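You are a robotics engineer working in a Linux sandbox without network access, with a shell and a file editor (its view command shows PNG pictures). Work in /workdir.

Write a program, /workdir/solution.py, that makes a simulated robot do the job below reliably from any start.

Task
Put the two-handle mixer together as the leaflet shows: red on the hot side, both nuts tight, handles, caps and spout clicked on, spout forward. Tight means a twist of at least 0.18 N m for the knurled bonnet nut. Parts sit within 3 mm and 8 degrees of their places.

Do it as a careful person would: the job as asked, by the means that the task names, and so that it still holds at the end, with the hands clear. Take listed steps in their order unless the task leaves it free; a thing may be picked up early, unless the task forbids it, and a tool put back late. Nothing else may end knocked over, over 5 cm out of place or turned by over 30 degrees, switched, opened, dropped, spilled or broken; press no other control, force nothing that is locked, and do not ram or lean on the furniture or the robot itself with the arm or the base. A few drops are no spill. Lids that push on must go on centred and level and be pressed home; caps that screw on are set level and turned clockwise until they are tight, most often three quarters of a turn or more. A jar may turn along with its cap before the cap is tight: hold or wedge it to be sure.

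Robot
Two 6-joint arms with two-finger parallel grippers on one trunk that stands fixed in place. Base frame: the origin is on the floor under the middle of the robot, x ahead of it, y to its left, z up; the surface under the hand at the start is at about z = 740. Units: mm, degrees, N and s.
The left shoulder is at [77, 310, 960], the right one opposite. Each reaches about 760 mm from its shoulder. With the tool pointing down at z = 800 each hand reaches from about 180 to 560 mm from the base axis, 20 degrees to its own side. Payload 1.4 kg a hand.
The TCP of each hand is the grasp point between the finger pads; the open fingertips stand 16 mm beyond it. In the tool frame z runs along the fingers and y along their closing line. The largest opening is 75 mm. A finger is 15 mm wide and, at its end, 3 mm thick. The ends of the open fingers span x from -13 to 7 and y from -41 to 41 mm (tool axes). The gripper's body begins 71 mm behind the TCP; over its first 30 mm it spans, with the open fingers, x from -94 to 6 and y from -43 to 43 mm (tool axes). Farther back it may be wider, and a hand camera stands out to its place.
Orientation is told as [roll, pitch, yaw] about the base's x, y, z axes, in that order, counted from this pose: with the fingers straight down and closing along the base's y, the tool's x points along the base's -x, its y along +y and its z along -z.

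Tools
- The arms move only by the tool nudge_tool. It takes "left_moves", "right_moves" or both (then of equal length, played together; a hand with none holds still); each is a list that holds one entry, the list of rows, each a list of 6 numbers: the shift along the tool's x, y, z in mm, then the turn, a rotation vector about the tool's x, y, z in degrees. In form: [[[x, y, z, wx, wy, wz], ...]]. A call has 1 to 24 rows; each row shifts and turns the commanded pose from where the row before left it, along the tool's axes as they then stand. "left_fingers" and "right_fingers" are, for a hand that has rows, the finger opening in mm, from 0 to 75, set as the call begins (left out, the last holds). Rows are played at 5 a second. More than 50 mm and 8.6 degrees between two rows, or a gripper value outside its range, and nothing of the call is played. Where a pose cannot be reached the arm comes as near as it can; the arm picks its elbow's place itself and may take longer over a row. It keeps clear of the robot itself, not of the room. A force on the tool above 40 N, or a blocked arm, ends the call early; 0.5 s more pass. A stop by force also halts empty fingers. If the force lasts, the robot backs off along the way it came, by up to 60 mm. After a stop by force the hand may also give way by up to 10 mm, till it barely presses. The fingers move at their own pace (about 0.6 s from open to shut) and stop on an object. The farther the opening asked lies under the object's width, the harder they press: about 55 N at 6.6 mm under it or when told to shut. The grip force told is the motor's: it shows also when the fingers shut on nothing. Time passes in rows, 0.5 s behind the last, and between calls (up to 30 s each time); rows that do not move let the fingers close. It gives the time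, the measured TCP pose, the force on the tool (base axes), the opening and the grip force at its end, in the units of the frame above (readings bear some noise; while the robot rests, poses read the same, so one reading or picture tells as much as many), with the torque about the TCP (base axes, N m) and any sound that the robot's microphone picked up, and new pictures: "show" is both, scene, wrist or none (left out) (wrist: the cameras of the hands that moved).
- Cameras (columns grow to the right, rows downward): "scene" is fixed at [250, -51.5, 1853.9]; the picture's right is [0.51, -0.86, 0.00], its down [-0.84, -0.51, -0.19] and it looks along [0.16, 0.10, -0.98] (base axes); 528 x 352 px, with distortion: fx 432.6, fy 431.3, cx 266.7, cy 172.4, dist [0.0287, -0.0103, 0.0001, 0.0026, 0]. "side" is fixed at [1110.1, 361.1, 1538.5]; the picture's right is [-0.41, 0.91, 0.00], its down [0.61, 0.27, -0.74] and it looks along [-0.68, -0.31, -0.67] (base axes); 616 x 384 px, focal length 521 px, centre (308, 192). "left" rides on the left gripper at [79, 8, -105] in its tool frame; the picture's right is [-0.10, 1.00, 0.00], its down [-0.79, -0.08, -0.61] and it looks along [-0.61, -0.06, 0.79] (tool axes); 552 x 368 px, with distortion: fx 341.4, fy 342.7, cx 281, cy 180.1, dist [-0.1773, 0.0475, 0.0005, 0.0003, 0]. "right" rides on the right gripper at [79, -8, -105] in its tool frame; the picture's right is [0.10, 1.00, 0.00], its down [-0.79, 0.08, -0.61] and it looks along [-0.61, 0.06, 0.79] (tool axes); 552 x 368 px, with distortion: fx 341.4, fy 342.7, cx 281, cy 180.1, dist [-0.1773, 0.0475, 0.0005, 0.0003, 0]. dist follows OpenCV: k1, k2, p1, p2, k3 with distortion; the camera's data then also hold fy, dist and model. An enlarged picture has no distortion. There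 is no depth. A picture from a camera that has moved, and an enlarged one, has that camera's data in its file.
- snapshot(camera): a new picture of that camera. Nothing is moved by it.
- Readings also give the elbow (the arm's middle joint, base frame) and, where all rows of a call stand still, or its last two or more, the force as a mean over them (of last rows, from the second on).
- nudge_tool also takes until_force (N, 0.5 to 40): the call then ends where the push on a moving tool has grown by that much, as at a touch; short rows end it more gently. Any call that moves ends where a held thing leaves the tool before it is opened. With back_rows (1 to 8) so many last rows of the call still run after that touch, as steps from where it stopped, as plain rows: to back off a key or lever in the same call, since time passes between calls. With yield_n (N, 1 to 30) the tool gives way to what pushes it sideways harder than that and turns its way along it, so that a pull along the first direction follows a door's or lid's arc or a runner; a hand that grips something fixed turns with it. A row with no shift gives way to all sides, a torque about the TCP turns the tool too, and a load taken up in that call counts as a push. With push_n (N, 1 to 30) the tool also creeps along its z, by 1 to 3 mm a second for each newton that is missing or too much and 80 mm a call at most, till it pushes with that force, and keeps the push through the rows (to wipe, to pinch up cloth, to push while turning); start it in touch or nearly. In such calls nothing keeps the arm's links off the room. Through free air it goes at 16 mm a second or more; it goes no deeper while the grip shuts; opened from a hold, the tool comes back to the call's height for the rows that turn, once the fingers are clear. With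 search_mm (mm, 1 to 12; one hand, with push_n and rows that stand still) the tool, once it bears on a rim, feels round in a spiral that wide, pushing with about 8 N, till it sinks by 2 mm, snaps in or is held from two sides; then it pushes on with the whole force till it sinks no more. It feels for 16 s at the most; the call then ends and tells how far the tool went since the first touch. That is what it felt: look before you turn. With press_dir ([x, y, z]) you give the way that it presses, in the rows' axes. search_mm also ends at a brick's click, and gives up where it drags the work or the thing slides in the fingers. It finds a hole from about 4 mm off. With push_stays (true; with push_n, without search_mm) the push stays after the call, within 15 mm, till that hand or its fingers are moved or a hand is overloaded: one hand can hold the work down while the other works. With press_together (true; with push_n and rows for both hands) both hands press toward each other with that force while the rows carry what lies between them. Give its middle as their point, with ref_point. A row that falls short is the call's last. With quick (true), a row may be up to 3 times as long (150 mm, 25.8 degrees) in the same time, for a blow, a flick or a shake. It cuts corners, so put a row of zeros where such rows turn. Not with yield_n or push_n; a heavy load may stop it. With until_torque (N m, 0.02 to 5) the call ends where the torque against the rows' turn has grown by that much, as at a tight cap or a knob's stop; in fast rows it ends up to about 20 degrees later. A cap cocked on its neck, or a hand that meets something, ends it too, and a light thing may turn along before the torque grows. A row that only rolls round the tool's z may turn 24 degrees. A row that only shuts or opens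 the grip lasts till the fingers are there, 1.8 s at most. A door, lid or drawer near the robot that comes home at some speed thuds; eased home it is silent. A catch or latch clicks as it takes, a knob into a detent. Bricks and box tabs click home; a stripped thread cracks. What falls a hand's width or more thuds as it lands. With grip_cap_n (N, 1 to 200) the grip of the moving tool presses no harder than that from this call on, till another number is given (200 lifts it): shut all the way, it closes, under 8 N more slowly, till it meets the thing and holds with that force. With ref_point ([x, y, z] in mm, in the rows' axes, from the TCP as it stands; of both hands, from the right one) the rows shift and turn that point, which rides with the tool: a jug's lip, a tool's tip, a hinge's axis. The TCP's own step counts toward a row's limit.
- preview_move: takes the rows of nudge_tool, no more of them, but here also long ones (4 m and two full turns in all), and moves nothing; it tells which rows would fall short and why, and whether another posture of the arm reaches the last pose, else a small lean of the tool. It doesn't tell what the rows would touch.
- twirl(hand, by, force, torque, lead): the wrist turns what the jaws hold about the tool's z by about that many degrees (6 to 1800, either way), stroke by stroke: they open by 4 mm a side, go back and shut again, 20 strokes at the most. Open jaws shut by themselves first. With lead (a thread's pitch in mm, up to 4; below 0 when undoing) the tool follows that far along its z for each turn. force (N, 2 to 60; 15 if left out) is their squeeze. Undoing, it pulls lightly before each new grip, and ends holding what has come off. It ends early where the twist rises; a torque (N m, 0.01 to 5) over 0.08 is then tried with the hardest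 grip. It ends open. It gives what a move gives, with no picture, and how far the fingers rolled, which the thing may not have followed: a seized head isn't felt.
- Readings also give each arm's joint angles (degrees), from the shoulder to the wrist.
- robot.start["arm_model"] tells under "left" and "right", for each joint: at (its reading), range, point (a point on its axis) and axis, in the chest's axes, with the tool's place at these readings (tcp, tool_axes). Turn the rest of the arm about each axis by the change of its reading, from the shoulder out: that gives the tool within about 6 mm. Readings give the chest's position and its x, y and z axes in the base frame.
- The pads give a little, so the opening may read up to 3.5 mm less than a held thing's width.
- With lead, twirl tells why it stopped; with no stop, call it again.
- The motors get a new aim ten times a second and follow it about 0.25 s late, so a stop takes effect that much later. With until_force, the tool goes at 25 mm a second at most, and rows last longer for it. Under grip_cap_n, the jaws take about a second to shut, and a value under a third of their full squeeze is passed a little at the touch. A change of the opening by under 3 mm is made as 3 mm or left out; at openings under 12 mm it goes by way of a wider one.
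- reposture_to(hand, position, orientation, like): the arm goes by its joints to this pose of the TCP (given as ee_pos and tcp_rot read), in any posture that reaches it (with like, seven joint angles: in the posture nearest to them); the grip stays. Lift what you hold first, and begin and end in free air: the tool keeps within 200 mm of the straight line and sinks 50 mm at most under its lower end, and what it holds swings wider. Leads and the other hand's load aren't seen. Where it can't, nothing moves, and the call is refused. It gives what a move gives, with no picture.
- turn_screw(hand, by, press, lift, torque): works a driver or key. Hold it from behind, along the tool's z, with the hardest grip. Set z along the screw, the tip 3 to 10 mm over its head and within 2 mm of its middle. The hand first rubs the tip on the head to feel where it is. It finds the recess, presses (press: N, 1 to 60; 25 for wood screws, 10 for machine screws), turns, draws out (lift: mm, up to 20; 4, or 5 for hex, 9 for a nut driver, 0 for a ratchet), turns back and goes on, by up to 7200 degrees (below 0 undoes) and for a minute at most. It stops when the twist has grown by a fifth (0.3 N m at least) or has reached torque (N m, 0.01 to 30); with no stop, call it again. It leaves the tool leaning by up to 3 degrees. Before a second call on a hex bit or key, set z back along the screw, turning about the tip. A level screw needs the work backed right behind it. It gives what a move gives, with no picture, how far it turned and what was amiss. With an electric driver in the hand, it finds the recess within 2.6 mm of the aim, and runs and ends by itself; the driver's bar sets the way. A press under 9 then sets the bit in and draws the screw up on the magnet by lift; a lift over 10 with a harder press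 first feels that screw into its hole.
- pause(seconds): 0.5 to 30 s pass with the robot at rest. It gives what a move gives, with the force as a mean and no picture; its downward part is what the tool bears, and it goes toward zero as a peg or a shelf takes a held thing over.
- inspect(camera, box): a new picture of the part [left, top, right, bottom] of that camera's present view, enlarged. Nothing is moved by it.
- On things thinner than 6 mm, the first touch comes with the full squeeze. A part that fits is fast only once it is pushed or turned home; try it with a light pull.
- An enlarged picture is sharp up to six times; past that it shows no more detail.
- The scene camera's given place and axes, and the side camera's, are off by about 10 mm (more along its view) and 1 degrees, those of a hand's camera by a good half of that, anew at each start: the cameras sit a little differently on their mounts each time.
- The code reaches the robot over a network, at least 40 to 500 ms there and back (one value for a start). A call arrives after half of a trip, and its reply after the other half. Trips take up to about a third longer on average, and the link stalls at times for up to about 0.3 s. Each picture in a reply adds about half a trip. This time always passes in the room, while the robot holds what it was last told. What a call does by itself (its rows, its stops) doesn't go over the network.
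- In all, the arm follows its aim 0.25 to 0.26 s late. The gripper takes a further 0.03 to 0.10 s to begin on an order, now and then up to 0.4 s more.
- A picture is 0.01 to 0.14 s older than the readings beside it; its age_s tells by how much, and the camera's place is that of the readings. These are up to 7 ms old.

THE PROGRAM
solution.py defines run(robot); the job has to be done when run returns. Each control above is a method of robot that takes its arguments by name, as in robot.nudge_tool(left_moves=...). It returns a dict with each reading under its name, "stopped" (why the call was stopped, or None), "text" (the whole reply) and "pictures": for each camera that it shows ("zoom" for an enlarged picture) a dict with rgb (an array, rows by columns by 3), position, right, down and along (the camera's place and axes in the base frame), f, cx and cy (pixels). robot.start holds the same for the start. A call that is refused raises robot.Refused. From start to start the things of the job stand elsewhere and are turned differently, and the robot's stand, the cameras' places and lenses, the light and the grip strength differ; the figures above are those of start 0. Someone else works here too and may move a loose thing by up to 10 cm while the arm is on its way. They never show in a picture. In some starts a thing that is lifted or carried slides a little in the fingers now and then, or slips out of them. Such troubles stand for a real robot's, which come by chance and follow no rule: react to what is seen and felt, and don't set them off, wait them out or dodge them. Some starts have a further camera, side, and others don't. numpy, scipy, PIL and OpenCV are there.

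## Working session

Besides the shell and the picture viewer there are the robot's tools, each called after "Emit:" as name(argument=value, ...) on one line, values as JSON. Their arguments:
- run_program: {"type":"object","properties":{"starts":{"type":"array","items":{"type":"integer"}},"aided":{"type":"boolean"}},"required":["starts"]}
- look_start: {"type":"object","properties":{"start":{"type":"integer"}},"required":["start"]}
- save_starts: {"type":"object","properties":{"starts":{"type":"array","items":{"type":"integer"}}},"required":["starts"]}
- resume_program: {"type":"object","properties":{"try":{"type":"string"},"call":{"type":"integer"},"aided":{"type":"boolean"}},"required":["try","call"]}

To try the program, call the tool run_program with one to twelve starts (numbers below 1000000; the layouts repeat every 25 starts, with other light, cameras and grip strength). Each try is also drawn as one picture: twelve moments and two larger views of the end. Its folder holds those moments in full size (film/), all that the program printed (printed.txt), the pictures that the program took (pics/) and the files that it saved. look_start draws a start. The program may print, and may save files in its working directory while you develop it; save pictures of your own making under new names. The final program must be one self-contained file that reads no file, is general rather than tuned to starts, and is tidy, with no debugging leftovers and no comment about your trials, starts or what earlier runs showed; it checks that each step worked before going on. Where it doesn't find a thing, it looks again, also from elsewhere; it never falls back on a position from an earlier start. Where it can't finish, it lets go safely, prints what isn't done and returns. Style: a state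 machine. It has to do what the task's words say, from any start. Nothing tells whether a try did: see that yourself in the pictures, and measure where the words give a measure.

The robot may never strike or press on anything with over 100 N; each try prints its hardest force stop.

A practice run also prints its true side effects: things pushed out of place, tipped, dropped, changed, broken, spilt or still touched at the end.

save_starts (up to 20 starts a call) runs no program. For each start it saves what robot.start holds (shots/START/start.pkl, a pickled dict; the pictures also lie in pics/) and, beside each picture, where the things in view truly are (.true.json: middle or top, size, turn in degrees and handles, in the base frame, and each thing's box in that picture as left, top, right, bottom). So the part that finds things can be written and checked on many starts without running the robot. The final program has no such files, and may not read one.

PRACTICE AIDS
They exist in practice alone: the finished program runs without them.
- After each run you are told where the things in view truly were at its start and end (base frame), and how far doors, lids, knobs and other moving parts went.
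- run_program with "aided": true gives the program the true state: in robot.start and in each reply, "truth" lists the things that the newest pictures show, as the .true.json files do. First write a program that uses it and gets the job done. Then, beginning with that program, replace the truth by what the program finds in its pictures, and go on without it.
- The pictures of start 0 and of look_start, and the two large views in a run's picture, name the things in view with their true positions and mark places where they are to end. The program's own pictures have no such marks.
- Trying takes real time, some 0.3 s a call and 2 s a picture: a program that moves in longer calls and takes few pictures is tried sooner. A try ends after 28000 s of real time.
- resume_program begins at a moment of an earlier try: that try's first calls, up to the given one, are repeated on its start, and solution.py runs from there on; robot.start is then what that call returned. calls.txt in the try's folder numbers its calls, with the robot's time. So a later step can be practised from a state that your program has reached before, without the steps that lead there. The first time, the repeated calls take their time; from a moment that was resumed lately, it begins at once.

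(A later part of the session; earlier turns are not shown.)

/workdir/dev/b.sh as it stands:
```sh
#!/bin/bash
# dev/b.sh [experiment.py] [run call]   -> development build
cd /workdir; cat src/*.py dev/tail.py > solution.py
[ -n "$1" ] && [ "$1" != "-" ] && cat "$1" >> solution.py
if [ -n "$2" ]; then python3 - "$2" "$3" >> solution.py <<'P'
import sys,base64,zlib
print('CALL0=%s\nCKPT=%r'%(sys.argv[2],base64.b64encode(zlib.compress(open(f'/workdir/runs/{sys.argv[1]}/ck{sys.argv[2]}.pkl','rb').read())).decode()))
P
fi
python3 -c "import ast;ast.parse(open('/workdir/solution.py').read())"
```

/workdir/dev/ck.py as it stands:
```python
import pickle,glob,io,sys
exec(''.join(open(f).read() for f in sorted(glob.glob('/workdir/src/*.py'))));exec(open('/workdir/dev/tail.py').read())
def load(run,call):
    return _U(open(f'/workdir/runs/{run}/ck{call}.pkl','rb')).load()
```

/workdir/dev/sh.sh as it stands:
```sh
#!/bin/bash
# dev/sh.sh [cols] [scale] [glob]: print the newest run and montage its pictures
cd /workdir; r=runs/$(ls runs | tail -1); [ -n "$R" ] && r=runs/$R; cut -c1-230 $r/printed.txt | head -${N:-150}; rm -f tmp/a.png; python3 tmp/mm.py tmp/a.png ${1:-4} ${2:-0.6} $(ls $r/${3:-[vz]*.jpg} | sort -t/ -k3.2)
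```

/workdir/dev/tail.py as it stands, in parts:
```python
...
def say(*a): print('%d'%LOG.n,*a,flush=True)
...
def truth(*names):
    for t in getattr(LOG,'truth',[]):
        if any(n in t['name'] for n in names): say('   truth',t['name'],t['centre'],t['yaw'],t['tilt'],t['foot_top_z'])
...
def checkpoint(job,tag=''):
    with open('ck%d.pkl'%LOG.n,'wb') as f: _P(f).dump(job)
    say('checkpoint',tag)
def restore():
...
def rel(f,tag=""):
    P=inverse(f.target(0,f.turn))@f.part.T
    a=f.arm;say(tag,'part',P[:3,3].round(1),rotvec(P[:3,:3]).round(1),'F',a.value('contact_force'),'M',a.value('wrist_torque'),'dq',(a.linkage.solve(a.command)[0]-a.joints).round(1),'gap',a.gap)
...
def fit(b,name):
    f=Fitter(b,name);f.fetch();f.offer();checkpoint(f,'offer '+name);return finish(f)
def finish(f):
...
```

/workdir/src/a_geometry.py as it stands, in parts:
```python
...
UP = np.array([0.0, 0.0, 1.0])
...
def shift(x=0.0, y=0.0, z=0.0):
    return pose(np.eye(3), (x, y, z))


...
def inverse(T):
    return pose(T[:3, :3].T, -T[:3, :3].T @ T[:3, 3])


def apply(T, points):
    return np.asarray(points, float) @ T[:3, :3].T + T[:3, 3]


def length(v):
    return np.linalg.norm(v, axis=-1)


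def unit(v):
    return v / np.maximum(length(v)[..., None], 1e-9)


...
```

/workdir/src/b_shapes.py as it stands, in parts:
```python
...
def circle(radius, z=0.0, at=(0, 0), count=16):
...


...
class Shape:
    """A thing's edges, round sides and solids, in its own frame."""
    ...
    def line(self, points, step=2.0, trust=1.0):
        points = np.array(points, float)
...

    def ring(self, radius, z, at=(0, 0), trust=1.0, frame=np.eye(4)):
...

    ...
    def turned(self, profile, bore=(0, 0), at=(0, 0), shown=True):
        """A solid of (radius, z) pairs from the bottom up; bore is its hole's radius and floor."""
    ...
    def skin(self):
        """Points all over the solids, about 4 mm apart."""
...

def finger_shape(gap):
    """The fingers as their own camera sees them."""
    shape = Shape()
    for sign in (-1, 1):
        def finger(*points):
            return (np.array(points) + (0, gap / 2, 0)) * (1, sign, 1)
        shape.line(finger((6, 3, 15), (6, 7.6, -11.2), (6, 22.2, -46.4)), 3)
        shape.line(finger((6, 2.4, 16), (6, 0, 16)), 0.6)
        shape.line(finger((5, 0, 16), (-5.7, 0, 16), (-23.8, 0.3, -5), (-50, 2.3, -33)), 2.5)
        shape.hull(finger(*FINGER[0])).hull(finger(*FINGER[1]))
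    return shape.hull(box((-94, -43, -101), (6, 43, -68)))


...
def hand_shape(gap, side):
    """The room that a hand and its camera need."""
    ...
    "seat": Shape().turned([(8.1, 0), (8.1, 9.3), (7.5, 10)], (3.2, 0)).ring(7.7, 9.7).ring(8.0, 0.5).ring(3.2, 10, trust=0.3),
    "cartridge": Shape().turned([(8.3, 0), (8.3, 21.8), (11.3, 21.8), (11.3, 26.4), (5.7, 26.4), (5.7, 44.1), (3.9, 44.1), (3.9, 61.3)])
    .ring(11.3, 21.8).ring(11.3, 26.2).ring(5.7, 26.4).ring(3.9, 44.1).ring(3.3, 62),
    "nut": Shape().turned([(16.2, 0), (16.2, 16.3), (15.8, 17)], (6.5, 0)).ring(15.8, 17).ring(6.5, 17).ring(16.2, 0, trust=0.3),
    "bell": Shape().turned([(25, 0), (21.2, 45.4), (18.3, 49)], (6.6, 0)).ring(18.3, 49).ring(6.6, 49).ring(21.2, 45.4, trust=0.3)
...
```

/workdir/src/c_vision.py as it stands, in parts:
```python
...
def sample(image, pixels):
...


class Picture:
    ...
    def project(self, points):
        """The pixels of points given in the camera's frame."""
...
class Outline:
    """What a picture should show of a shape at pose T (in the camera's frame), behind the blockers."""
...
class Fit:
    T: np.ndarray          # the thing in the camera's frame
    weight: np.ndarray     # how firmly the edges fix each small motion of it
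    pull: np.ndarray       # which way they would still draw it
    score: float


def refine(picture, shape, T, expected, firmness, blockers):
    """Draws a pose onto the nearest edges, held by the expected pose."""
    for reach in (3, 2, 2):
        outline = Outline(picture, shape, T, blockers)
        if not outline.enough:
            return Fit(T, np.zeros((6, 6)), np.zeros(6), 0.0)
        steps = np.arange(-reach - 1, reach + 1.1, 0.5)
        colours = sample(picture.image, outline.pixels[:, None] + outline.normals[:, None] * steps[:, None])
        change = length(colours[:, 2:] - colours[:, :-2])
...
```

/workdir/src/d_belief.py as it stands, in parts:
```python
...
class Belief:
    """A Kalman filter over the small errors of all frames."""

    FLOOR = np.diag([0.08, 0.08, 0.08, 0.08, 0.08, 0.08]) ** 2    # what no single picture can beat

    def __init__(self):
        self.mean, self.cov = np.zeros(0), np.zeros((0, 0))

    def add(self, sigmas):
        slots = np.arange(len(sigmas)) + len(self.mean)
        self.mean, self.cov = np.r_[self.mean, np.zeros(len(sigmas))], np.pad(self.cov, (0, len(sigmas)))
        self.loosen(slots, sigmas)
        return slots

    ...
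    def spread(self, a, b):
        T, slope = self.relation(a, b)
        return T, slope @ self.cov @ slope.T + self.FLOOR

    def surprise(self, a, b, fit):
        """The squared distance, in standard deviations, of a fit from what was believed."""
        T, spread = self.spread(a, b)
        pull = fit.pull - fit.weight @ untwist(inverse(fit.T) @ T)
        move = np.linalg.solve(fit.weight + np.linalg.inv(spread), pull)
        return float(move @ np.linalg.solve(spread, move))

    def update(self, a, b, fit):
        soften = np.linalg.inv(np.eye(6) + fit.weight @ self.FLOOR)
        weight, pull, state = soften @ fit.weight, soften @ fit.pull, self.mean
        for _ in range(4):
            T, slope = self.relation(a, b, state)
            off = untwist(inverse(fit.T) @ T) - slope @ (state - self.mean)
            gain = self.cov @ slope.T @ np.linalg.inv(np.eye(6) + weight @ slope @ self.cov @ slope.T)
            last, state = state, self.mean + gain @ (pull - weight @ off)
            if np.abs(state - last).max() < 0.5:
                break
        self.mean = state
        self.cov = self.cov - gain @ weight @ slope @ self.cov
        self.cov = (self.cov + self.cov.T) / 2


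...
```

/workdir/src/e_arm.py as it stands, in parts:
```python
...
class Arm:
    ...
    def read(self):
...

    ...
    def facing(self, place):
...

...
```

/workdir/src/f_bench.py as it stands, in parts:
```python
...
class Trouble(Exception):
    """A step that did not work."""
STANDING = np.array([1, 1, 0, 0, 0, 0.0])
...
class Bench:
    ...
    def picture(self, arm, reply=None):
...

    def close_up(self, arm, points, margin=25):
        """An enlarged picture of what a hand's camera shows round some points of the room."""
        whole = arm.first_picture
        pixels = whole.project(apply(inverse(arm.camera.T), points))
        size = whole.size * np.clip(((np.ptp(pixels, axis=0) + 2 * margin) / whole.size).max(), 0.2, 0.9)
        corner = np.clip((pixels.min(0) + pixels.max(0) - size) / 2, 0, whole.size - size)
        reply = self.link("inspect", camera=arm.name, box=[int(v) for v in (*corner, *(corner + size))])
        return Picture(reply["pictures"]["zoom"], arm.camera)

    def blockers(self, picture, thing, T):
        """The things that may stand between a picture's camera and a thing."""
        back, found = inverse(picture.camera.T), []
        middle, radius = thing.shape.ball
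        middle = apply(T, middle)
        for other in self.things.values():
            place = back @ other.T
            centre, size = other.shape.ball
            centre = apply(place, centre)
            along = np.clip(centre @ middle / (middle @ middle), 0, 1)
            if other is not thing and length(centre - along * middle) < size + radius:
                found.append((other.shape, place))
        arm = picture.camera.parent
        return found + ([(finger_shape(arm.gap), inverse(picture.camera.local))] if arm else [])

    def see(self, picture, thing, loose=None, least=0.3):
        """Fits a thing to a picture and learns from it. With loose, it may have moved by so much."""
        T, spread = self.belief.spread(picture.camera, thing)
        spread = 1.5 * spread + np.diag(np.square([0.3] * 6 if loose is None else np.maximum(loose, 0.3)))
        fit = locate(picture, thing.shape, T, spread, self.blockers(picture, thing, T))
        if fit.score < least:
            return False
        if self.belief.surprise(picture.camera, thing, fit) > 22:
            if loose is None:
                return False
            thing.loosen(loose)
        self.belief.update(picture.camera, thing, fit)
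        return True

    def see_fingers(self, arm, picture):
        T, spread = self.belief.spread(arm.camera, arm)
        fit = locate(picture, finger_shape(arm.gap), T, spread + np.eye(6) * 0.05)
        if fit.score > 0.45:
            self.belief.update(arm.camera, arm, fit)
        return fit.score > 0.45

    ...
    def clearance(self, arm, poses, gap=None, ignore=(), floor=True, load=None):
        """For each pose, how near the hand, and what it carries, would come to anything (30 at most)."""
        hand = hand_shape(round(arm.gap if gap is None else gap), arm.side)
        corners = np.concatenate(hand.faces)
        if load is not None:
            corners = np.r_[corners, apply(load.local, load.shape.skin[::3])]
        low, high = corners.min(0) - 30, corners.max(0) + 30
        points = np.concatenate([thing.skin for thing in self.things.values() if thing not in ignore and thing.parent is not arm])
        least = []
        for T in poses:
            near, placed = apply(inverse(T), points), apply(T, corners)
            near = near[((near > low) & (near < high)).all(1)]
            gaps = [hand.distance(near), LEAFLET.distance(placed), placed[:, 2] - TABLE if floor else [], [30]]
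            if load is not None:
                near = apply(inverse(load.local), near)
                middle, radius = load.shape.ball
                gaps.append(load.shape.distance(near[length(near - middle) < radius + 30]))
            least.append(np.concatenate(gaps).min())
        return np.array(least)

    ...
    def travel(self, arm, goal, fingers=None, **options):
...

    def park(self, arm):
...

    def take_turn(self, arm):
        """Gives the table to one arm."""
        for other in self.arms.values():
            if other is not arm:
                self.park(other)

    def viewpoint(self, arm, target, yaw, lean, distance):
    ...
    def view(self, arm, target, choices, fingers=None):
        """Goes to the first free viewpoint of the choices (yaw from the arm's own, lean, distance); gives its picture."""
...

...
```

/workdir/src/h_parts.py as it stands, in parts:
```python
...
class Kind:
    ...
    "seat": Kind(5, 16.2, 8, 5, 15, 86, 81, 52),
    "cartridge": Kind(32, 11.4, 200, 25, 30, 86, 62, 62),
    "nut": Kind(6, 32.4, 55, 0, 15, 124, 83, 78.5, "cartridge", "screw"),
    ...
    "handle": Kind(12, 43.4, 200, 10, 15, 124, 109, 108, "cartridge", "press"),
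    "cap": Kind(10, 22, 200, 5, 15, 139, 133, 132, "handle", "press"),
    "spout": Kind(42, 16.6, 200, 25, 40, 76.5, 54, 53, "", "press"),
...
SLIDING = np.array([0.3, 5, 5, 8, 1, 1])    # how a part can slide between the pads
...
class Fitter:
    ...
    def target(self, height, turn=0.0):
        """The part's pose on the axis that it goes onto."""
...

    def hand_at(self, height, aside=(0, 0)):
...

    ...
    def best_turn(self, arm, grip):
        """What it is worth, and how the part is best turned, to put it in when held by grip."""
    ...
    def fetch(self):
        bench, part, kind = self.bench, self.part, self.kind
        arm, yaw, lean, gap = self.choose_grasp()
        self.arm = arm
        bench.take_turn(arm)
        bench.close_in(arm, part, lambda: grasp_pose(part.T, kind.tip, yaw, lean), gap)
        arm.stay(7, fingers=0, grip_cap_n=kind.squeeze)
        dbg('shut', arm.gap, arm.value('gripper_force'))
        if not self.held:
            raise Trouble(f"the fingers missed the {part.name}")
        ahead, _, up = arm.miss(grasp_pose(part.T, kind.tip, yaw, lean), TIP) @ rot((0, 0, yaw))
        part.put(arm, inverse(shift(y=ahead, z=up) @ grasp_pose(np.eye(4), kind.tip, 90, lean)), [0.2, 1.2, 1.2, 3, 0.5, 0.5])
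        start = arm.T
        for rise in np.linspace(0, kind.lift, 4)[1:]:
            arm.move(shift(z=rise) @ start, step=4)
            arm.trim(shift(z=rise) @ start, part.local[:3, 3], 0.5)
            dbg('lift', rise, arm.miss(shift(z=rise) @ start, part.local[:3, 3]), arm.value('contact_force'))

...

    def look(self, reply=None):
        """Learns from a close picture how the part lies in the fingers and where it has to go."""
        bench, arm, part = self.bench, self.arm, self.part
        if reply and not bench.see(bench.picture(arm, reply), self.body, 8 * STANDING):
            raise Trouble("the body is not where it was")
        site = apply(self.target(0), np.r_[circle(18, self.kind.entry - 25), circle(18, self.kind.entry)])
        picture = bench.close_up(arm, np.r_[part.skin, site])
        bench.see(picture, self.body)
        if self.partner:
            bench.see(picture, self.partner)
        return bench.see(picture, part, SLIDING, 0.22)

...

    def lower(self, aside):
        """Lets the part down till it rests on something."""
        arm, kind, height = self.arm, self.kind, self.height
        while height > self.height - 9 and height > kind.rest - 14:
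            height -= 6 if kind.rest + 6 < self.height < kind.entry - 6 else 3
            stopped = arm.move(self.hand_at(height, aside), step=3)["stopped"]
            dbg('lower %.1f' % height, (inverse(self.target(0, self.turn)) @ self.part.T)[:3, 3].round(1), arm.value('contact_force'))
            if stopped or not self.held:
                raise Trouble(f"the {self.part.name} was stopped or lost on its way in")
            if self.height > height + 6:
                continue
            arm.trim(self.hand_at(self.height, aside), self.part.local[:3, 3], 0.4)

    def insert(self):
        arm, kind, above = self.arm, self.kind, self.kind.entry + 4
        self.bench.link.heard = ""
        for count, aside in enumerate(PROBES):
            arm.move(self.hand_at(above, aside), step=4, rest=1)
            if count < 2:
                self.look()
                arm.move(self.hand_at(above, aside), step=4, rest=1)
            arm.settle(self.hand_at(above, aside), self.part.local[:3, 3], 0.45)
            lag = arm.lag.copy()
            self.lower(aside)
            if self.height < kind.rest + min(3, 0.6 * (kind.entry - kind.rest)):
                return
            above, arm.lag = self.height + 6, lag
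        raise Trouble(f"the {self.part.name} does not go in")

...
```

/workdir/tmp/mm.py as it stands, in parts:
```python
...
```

```bash
cd /workdir; python3 - <<'P'
p='src/f_bench.py';s=open(p).read()
s=s.replace('''        arm = picture.camera.parent
        return found + ([(finger_shape(arm.gap), inverse(picture.camera.local))] if arm else [])
''','''        return found + [(finger_shape(round(arm.gap, 1)), back @ arm.T) for arm in self.arms.values()]
''')
s=s.replace('''        points = np.concatenate([thing.skin for thing in self.things.values() if thing not in ignore and thing.parent is not arm])
''','''        points = [thing.skin for thing in self.things.values() if thing not in ignore and thing.parent is not arm]
        if self.other(arm) not in ignore:
            points.append(apply(self.other(arm).T, hand_shape(75, -arm.side).skin[::3]))
        points = np.concatenate(points)
''')
s=s.replace('''    def take_turn(self, arm):
        """Gives the table to one arm."""
        for other in self.arms.values():
            if other is not arm:
                self.park(other)
''','''    def other(self, arm):
        return next(other for other in self.arms.values() if other is not arm)

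    def watch(self, arm, target):
        """Sets a free hand's camera to look at a point from its own side of the table; gives the picture."""
        choices = [(yaw * arm.side, lean, 400) for lean in (40, 30) for yaw in (-70, -80, -60, -90, -50)]
        return self.view(arm, target, [(yaw - arm.facing(target), lean, distance) for yaw, lean, distance in choices], 75)
''')
open(p,'w').write(s)
p='src/b_shapes.py';s=open(p).read()
s=s.replace('def finger_shape(gap):','@cache\ndef finger_shape(gap):')
open(p,'w').write(s)
import re
for p in ('src/g_body.py','src/h_parts.py'):
    s=open(p).read();s=s.replace('bench.take_turn(arm)','bench.park(bench.other(arm))');open(p,'w').write(s)
P
cat > dev/x11.py <<'P'
def main(R):
    f=restore();b=f.bench;body=b.things['body'];a=b.arms['left'];t=apply(f.target(120),(0,0,0))
    for yaw,lean,d in ((-70,40,400),(-85,55,330),(-50,25,330),(-60,55,300)):
        pic=b.view(a,t,[(yaw-a.facing(t),lean,d)],75)
        if pic is None: say('none');continue
        b.see(pic,body,8*STANDING)
        pic=b.close_up(a,np.r_[f.part.skin,apply(f.target(0),circle(25,50))]);b.see(pic,body)
        s=b.belief.mean.copy(),b.belief.cov.copy();b.see(pic,f.part,SLIDING,.1);b.belief.mean,b.belief.cov=s
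    b.link('nudge_tool',left_moves=[[[0]*6]],show='both');truth('cold cart','body')
P
dev/b.sh dev/x11.py 027_start0 538
```

```text
(no output)
```

Emit:
resume_program(try="027_start0", call=538, aided=true)

```text
start 0: the program ran to its end; ended at 786 s after 3 calls; force stops 0; side effects: fc cartridge cold is still touched; picture: runs/028_start0/film.png
truly, at the start (base frame, mm): faucet body middle [537.0, -52.0, 783.0], turned -128.0 degrees; rubber seat middle [442.0, 146.0, 749.0], turned -10.0 degrees; hot cartridge middle [600.0, 230.0, 775.0], turned -90.0 degrees; cover bell middle [525.0, 290.0, 768.0], turned -90.0 degrees; rubber seat middle [445.0, -380.0, 749.0], turned -90.0 degrees; cold cartridge middle [600.0, -315.0, 775.0], turned -90.0 degrees; cover bell middle [525.0, -260.0, 768.0], turned -90.0 degrees; drain lift rod middle [600.0, 160.0, 794.0], turned -90.0 degrees; knurled bonnet nut middle [441.0, 205.0, 752.0], turned 18.0 degrees; red banded handle middle [529.0, 220.0, 759.0], turned 28.0 degrees; hot index cap middle [459.0, 366.0, 748.0], turned 37.0 degrees; knurled bonnet nut middle [383.0, -313.0, 748.0], turned 151.0 degrees; blue banded handle middle [525.0, -340.0, 759.0], turned -90.0 degrees; cold index cap middle [465.0, -280.0, 752.0], turned 140.0 degrees; faucet spout middle [564.0, -385.0, 801.0], turned -90.0 degrees; faucet fittings tray middle [525.0, -320.0, 754.0], turned -90.0 degrees
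truly, at the end (base frame, mm): faucet body middle [300.0, -6.0, 783.0], turned -90.0 degrees; hot cartridge middle [300.0, 70.0, 833.0], turned -122.0 degrees; cover bell middle [300.0, 69.0, 816.0], turned -127.0 degrees; rubber seat middle [300.0, -83.0, 797.0], turned 8.0 degrees; cold cartridge middle [301.0, -80.0, 874.0], turned -48.0 degrees; cover bell middle [525.0, -260.0, 768.0], turned -90.0 degrees; drain lift rod middle [606.0, 161.0, 794.0], turned -91.0 degrees; red banded handle middle [300.0, 70.0, 864.0], turned 0.0 degrees; hot index cap middle [300.0, 70.0, 881.0], turned -42.0 degrees; knurled bonnet nut middle [383.0, -313.0, 748.0], turned 151.0 degrees; blue banded handle middle [525.0, -340.0, 759.0], turned -90.0 degrees; cold index cap middle [465.0, -280.0, 752.0], turned 140.0 degrees; faucet spout middle [564.0, -385.0, 801.0], turned -90.0 degrees; faucet fittings tray middle [525.0, -320.0, 754.0], turned -90.0 degrees; faucet tray middle [529.0, 229.0, 754.0], turned -89.0 degrees
539   see body  ok 0.49 off [-5.3 -1.3 -2.6 -0.1  0.4  0.1] moved [-0.  0.  0.  0.  0. -0.] sur 6 0.3s
540   see body zoom ok 0.51 off [ 0.5  0.4 -0.2 -0.1  0.1  0. ] moved [ 0.1 -0.1  0.   0.   0.   0. ] sur 3 0.2s
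540   see cold cartridge zoom ok 0.60 off [ 0.  -2.3  0.2 -4.2  0.1 -0. ] moved [ 0.  -1.3 -0.5 -2.8 -0.2 -0. ] sur 21 0.2s
540 none
540 none
540 none
541    truth faucet body [300.0, -6.0, 783.0] -90.0 0 [740.0, 826.0]
541    truth cold cartridge [301.0, -80.0, 874.0] -48.0 0 [843.0, 905.0]
calls 541 real 10 s
```

```bash
cd /workdir; dev/sh.sh 4 0.55
```

```text
539   see body  ok 0.49 off [-5.3 -1.3 -2.6 -0.1  0.4  0.1] moved [-0.  0.  0.  0.  0. -0.] sur 6 0.3s
540   see body zoom ok 0.51 off [ 0.5  0.4 -0.2 -0.1  0.1  0. ] moved [ 0.1 -0.1  0.   0.   0.   0. ] sur 3 0.2s
540   see cold cartridge zoom ok 0.60 off [ 0.  -2.3  0.2 -4.2  0.1 -0. ] moved [ 0.  -1.3 -0.5 -2.8 -0.2 -0. ] sur 21 0.2s
540 none
540 none
540 none
541    truth faucet body [300.0, -6.0, 783.0] -90.0 0 [740.0, 826.0]
541    truth cold cartridge [301.0, -80.0, 874.0] -48.0 0 [843.0, 905.0]
calls 541 real 10 s
```

View /workdir/tmp/a.png

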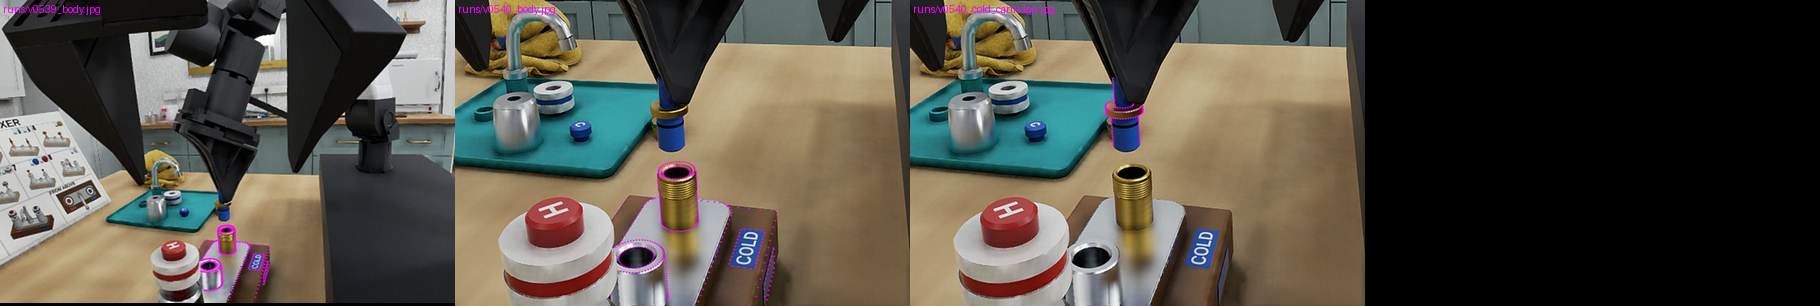

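```bash
cd /workdir; cat > dev/meas.py <<'P'
# measuring tools on the SEEN records of runs
import pickle,glob,sys,time
exec(''.join(open(f).read() for f in sorted(glob.glob('/workdir/src/*.py'))))
np.set_printoptions(precision=2,suppress=True,linewidth=200)
_c={}
def seen(run):
    if run not in _c: _c[run]=pickle.load(open(glob.glob(f'/workdir/runs/{run}*/seen.pkl')[0],'rb'))
    return _c[run]
def entry(run,n,name='body'):
    e=[e for e in seen(run) if e['n']==n and e['name']==name][-1]
    raw=cv2.imdecode(e['png'],1);e['pic']=Picture(dict(rgb=raw,**e['data']),None);e['raw']=raw;return e
def hough(pic,T,rs,zs,half):
    """edge strength along rings (r,z); half: 1 front, -1 back"""
    eye=inverse(T)[:3,3];a=math.atan2(eye[1],eye[0])+np.radians(np.linspace(-65,65,40))+(0 if half>0 else np.pi)
    gx,gy=(cv2.Sobel(pic.image,cv2.CV_32F,*o,scale=1/8) for o in ((1,0),(0,1)));out=np.zeros((len(zs),len(rs)))
    for i,z in enumerate(zs):
        P=np.stack([rs[:,None]*np.cos(a),rs[:,None]*np.sin(a),np.full((len(rs),len(a)),z)],-1);u=pic.project(apply(T,P))
        d=unit(np.gradient(u,axis=1));g=length(sample(gx,u)*-d[...,1:]+sample(gy,u)*d[...,:1]);out[i]=np.sqrt(g).mean(1)**2
    return out
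def unwarp(e,T,r=20,z=(-5,70),s=10):
    """the picture on the upright plane through the axis, with a ruler"""
    eye=inverse(T)[:3,3];d=unit(np.cross(UP,eye));X,Z=np.meshgrid(np.arange(-r,r,1/s),np.arange(z[1],z[0],-1/s))
    u=e['pic'].project(apply(T,X[...,None]*d+Z[...,None]*UP)).astype(np.float32);im=cv2.remap(e['raw'],u[...,0],u[...,1],cv2.INTER_CUBIC)
    im=(255*(im/255.)**.7).astype(np.uint8)
    for h in range(z[0],z[1]):
        y=int((z[1]-h)*s);cv2.line(im,(0,y),(14 if h%5==0 else 6,y),(255,0,255))
        if h%5==0:
            cv2.putText(im,str(h),(16,y+4),0,.4,(255,0,255));im[y,40::10]=(255,255,0)
    for x in range(-r,r,5): im[::10,int((x+r)*s)]=(255,255,0)
    return im
def draw(e,items,sc=1.5,crop=None):
    im=cv2.resize(e['raw'],None,fx=sc,fy=sc,interpolation=cv2.INTER_CUBIC);im=(255*(im/255.)**.75).astype(np.uint8);U=[]
    for shape,T,bl in items:
        for u in (Outline(e['pic'],shape,T,bl).pixels+.5)*sc-.5: cv2.circle(im,tuple(int(v) for v in u*16),13,(255,0,255),-1,cv2.LINE_AA,4);U.append(u)
    if crop and U:
        U=np.array(U);lo=np.maximum(U.min(0)-crop,0).astype(int);hi=(U.max(0)+crop).astype(int);im=im[lo[1]:hi[1],lo[0]:hi[0]]
    return im[::-1,::-1]
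def save(ims,cols,h=None,f='/workdir/tmp/a.png'):
    if h: ims=[cv2.resize(i,None,fx=h/max(i.shape[:2]),fy=h/max(i.shape[:2]),interpolation=cv2.INTER_AREA) for i in ims]
    h=max(i.shape[0] for i in ims);w=max(i.shape[1] for i in ims);M=np.zeros((h*((len(ims)+cols-1)//cols),w*cols,3),np.uint8)
    for j,i in enumerate(ims): M[j//cols*h:j//cols*h+i.shape[0],j%cols*w:j%cols*w+i.shape[1]]=i
    cv2.imwrite(f,M[...,::-1])
P
cat > tmp/t.py <<'P'
exec(open('/workdir/dev/meas.py').read())
for r in ('019','020','027','028'): print(r,[(e['n'],e['name']) for e in seen(r) if e['name']=='body' or 'cart' in e['name']])
ims=[]
e=entry('028',540);ims.append(unwarp(e,e['fit']@shift(74.3,1,103)))
e=entry('027',538);ims.append(unwarp(e,e['fit']@shift(74.3,1,103)))
n=[e['n'] for e in seen('020') if e['name']=='body']
e=entry('020',n[1]);ims.append(unwarp(e,e['fit']@shift(-76,0,62)))
e=entry('019',162);ims.append(unwarp(e,e['fit']@shift(-76,0,89)))
save(ims,4)
P
python3 tmp/t.py
```

```text
019 [(142, 'hot cartridge'), (158, 'body'), (159, 'hot cartridge'), (159, 'body'), (161, 'body'), (162, 'hot cartridge'), (162, 'body')]
020 [(200, 'body'), (201, 'body'), (203, 'body'), (204, 'body')]
027 [(454, 'body'), (455, 'body'), (457, 'body'), (477, 'body'), (478, 'body'), (493, 'body'), (494, 'body'), (496, 'body'), (516, 'body'), (517, 'body'), (518, 'cold cartridge'), (537, 'body'), (538, 'body'), (538, 'cold cartridge'), (540, 'body'), (540, 'cold cartridge'), (553, 'body'), (553, 'cold cartridge')]
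028 [(539, 'body'), (540, 'body'), (540, 'cold cartridge')]Traceback (most recent call last):
  File "/workdir/tmp/t.py", line 4, in <module>
    e=entry('028',540);ims.append(unwarp(e,e['fit']@shift(74.3,1,103)))
                                  ~~~~~~^^^^^^^^^^^^^^^^^^^^^^^^^^^^^^
  File "<string>", line 28, in unwarp
IndexError: index 750 is out of bounds for axis 0 with size 750
```

View /workdir/tmp/a.png

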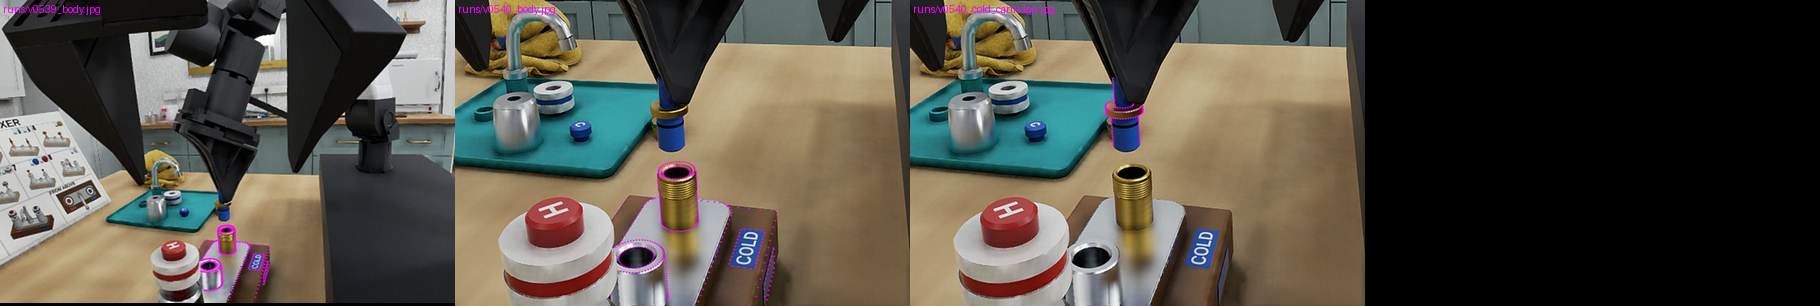

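```bash
cd /workdir; sed -i 's/for h in range(z\[0\],z\[1\]):/for h in range(z[0]+1,z[1]):/' dev/meas.py; python3 tmp/t.py >/dev/null
```

```text
(no output)
```

View /workdir/tmp/a.png

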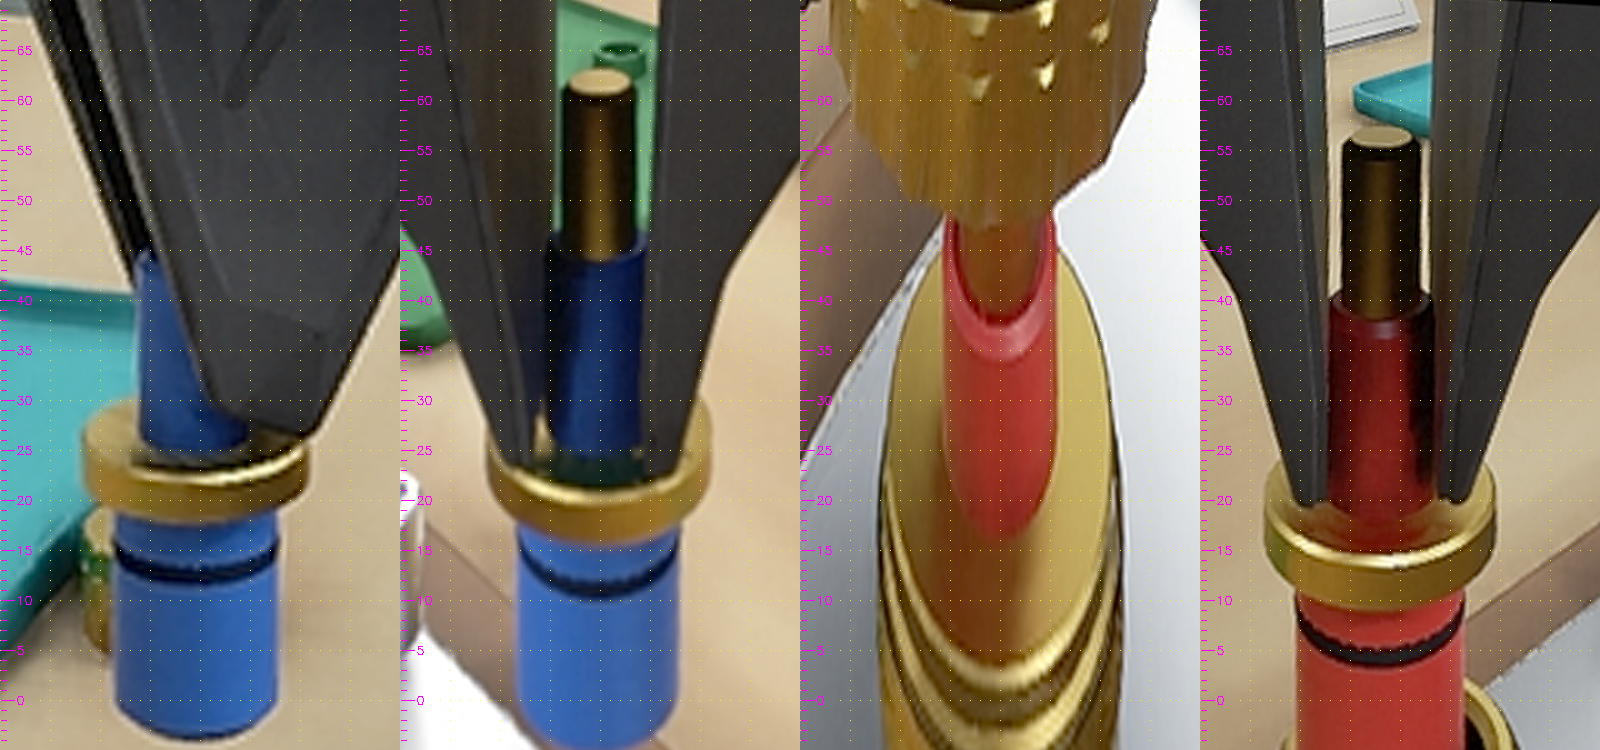

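```bash
cd /workdir; python3 - <<'P'
p='src/b_shapes.py';s=open(p).read()
a=s.index('    "cartridge": Shape()');b=s.index('    "nut": Shape()')
s=s[:a]+'''    "cartridge": Shape().turned([(8.15, 0), (8.15, 23.4), (11.3, 23.4), (11.3, 27.3), (5.6, 27.3), (5.6, 45), (3.85, 45), (3.85, 62)])
    .ring(7.9, 0).ring(8.2, 15.4).ring(8.2, 17.4).ring(11.3, 23.4).ring(11.2, 27.3).ring(5.6, 27.6, trust=0.3).ring(3.85, 45.7).ring(3.1, 62),
'''+s[b:]
open(p,'w').write(s)

p='src/c_vision.py';s=open(p).read()
s=s.replace('''    score: float

''','''    score: float

    def doubt(self, shape):
        """The errors that tenths of a millimetre in the shape's sizes cause: in distance and in tilt toward the camera."""
        middle, radius = shape.ball
        sight = middle - inverse(self.T)[:3, 3]
        axes = np.linalg.svd(sight[None])[2][1:] * 0.6 / radius
        errors = np.r_[[[*(0.2 * sight / radius), 0, 0, 0]], np.c_[np.cross(middle, axes), np.degrees(axes)]]
        return errors.T @ errors + np.eye(6) * 0.08**2

''',1)
open(p,'w').write(s)

p='src/d_belief.py';s=open(p).read()
s=s.replace('''    FLOOR = np.diag([0.08, 0.08, 0.08, 0.08, 0.08, 0.08]) ** 2    # what no single picture can beat

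''','')
s=s.replace('return T, slope @ self.cov @ slope.T + self.FLOOR','return T, slope @ self.cov @ slope.T')
s=s.replace('''    def surprise(self, a, b, fit):
        """The squared distance, in standard deviations, of a fit from what was believed."""
        T, spread = self.spread(a, b)
''','''    def surprise(self, a, b, fit, doubt):
        """The squared distance, in standard deviations, of a fit from what was believed."""
        T, spread = self.spread(a, b)
        spread = spread + doubt
''')
s=s.replace('''    def update(self, a, b, fit):
        soften = np.linalg.inv(np.eye(6) + fit.weight @ self.FLOOR)''','''    def update(self, a, b, fit, doubt):
        soften = np.linalg.inv(np.eye(6) + fit.weight @ doubt)''')
open(p,'w').write(s)

p='src/f_bench.py';s=open(p).read()
s=s.replace('''        if self.belief.surprise(picture.camera, thing, fit) > 22:''','''        doubt = fit.doubt(thing.shape)
        if self.belief.surprise(picture.camera, thing, fit, doubt) > 22:''')
s=s.replace('self.belief.update(picture.camera, thing, fit)','self.belief.update(picture.camera, thing, fit, doubt)')
s=s.replace('self.belief.update(arm.camera, arm, fit)','self.belief.update(arm.camera, arm, fit, np.eye(6) * 0.08**2)')
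s=s.replace('.max(), 0.2, 0.9)','.max(), 0.17, 0.9)')
open(p,'w').write(s)

p='src/h_parts.py';s=open(p).read()
s=s.replace('"cartridge": Kind(32,','"cartridge": Kind(35,').replace("139, 133, 132","139, 133, 132.5")
a=s.index('    def look(self');b=s.index('    def lower(self')
s=s[:a]+'''    def look(self, arm, overview=None):
        """Learns from a close picture how the part lies in the fingers and where it has to go."""
        bench = self.bench
        if overview and not bench.see(overview, self.body, 8 * STANDING):
            raise Trouble("the body is not where it was")
        site = apply(self.target(0), np.r_[circle(18, self.kind.entry - 25), circle(18, self.kind.entry)])
        picture = bench.close_up(arm, np.r_[self.part.skin, site], 12)
        bench.see(picture, self.body)
        if self.partner:
            bench.see(picture, self.partner)
        return bench.see(picture, self.part, SLIDING, 0.22)

    def offer(self):
        """Carries the part to just above its place, where the free hand's camera watches from the side."""
        bench, arm, above = self.bench, self.arm, self.kind.entry + 15
        self.turn = self.best_turn(arm, inverse(self.part.local))[1]
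        self.look(arm, bench.picture(arm, bench.travel(arm, self.hand_at(above), rest=2, show="wrist")))
        self.look(bench.other(arm), bench.watch(bench.other(arm), self.target(above)[:3, 3]))

'''+s[b:]
s=s.replace('''                self.look()
''','''                self.look(arm)
                self.look(self.bench.other(arm))
''')
open(p,'w').write(s)
p='dev/tail.py';s=open(p).read()
s=s.replace("f.offer();checkpoint(f,'offer '+name)","f.offer();rel(f);truth(name.split()[-1]);checkpoint(f,'offer '+name)")
open(p,'w').write(s)
P
cat > dev/x12.py <<'P'
def main(R):
    b=restore();body=b.things['body']
    for n in ('cartridge','nut','bell','handle','cap'): fit(b,'cold '+n)
    fit(b,'spout');fit(b,'rod')
P
dev/b.sh dev/x12.py 027_start0 517
```

```text
(no output)
```

Emit:
resume_program(try="027_start0", call=517, aided=true)

```text
start 0: the program crashed; ended at 1322 s after 352 calls; force stops 0; side effects: none; picture: runs/029_start0/film.png
truly, at the start (base frame, mm): faucet body middle [537.0, -52.0, 783.0], turned -128.0 degrees; rubber seat middle [442.0, 146.0, 749.0], turned -10.0 degrees; hot cartridge middle [600.0, 230.0, 775.0], turned -90.0 degrees; cover bell middle [525.0, 290.0, 768.0], turned -90.0 degrees; rubber seat middle [445.0, -380.0, 749.0], turned -90.0 degrees; cold cartridge middle [600.0, -315.0, 775.0], turned -90.0 degrees; cover bell middle [525.0, -260.0, 768.0], turned -90.0 degrees; drain lift rod middle [600.0, 160.0, 794.0], turned -90.0 degrees; knurled bonnet nut middle [441.0, 205.0, 752.0], turned 18.0 degrees; red banded handle middle [529.0, 220.0, 759.0], turned 28.0 degrees; hot index cap middle [459.0, 366.0, 748.0], turned 37.0 degrees; knurled bonnet nut middle [383.0, -313.0, 748.0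], turned 151.0 degrees; blue banded handle middle [525.0, -340.0, 759.0], turned -90.0 degrees; cold index cap middle [465.0, -280.0, 752.0], turned 140.0 degrees; faucet spout middle [564.0, -385.0, 801.0], turned -90.0 degrees; faucet fittings tray middle [525.0, -320.0, 754.0], turned -90.0 degrees
truly, at the end (base frame, mm): faucet body middle [299.0, -7.0, 783.0], turned -90.0 degrees; hot cartridge middle [300.0, 69.0, 833.0], turned -122.0 degrees; cover bell middle [300.0, 69.0, 816.0], turned -128.0 degrees; rubber seat middle [299.0, -83.0, 797.0], turned 8.0 degrees; cold cartridge middle [299.0, -82.0, 833.0], turned -48.0 degrees; cover bell middle [300.0, -83.0, 816.0], turned -53.0 degrees; drain lift rod middle [611.0, 161.0, 794.0], turned -83.0 degrees; red banded handle middle [300.0, 69.0, 864.0], turned 0.0 degrees; hot index cap middle [300.0, 69.0, 881.0], turned -43.0 degrees; knurled bonnet nut middle [299.0, -83.0, 827.0], turned 172.0 degrees; blue banded handle middle [299.0, -82.0, 864.0], turned -132.0 degrees; cold index cap middle [299.0, -82.0, 881.0], turned 179.0 degrees; faucet spout middle [265.0, -8.0, 850.0], turned -88.0 degrees; faucet tray middle [533.0, 229.0, 754.0], turned -88.0 degrees; faucet leaflet middle [811.0, -114.0, 873.0], turned -90.0 degrees; faucet fittings tray middle [522.0, -318.0, 754.0], turned -90.0 degrees
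   lower 56.4 [ 0.1  0.6 57.9] [ 0.6  0.4 -0.3]
835    lower 53.4 [ 0.1  0.4 54.7] [ 2.9  4.2 -1. ]
836    lower 50.4 [-0.4  0.8 54.3] [1.3 3.2 3.9]
837    lower 47.4 [-0.4  0.7 53.5] [-0.5  0.3  4. ]
838    lower 44.4 [-0.4  0.8 53.4] [-0.4  0.3  7.1]
839    lower 41.4 [-0.7  0.5 53.1] [-2.5 -2.2  7.6]
841    press 8 [-0.63 -0.57 -0.16] [-1.1  0.2  6.7]
842    press 11 [-1.49 -0.45 -0.74] [ 0.2  1.4 11. ]
843    press 14 [-1.97 -0.38 -1.21] [ 0.3  0.7 13.6]
844    press 17 [-2.49 -1.24 -1.58] [ 0.9  0.9 15.3]
845    press 20 [-2.7  -2.09 -2.25] [-0.4 -0.1 19.2]
846    press 23 [-4.15 -4.04 -3.84] [-0.4  0.7 21.4]
847    press 26 [-5.07 -4.74 -6.36] [-0.8  0.5 22.9]
848    press 29 [-5.73 -5.79 -8.25] [-0.8 -0.1 24.7]
   [849] nudge_tool: heard: snap
849    press 32 [-6.38 -5.7  -9.66] [-1.2 -0.3 26. ]
850 PRESS True
853   see body  ok 0.62 off [-1.9 -0.5  0.2 -0.   0.1 -0. ] moved [0. 0. 0. 0. 0. 0.] sur 3 0.3s
854   see body  ok 0.61 off [ 0.  -0.2  0.1  0.   0.   0.2] moved [0. 0. 0. 0. 0. 0.] sur 1 0.2s
854   see spout  ok 0.47 off [-0.2  0.8 -1.8 -1.6  0.3  2.5] moved [-0.   0.2 -1.3 -1.6  0.2  2.5] sur 4 0.3s
854 INSPECT spout [-0.02  0.21 -1.26 -1.61  0.2   2.47]
854    truth faucet spout [265.0, -8.0, 850.0] -88.0 0 [792.0, 909.0]
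854 checkpoint done spout
854    grasp rod left -15 (50, 35, np.float64(30.0))
856   see rod  ok 0.36 off [-4.3  1.7 -1.5 -0.5 -1.6  0. ] moved [-4.3  2.1 -0.1 -0.2 -1.4  0. ] sur 4 0.1s
861    settle 4 [1.1 1.5 1.7] [ 0.5  0.9 -1.9  1.1 -0.9 -0.8]
866    settle 4 [-0.3 -0.3 -1.7] [ 0.7  0.5 -1.2  0.9 -0.6 -0.7]
868    settle 1 [0.1 0.3 0.4] [ 0.8  0.7 -1.5  0.6 -0.3 -0.6]
869    shut 0.0 29.3
calls 869 real 829 s
Traceback (most recent call last):
  File "solution.py", line 1433, in run
    try: (globals().get('main') or _run)(LOG)
         ~~~~~~~~~~~~~~~~~~~~~~~~~~~~~~~^^^^^
  File "solution.py", line 1454, in main
    fit(b,'spout');fit(b,'rod')
                   ~~~^^^^^^^^^
  File "solution.py", line 1443, in fit
    f=Fitter(b,name);f.fetch();f.offer();rel(f);truth(name.split()[-1]);checkpoint(f,'offer '+name);return finish(f)
                     ~~~~~~~^^
  File "solution.py", line 1203, in fetch
    raise Trouble(f"the fingers missed the {part.name}")
<run_path>.Trouble: the fingers missed the rod
```

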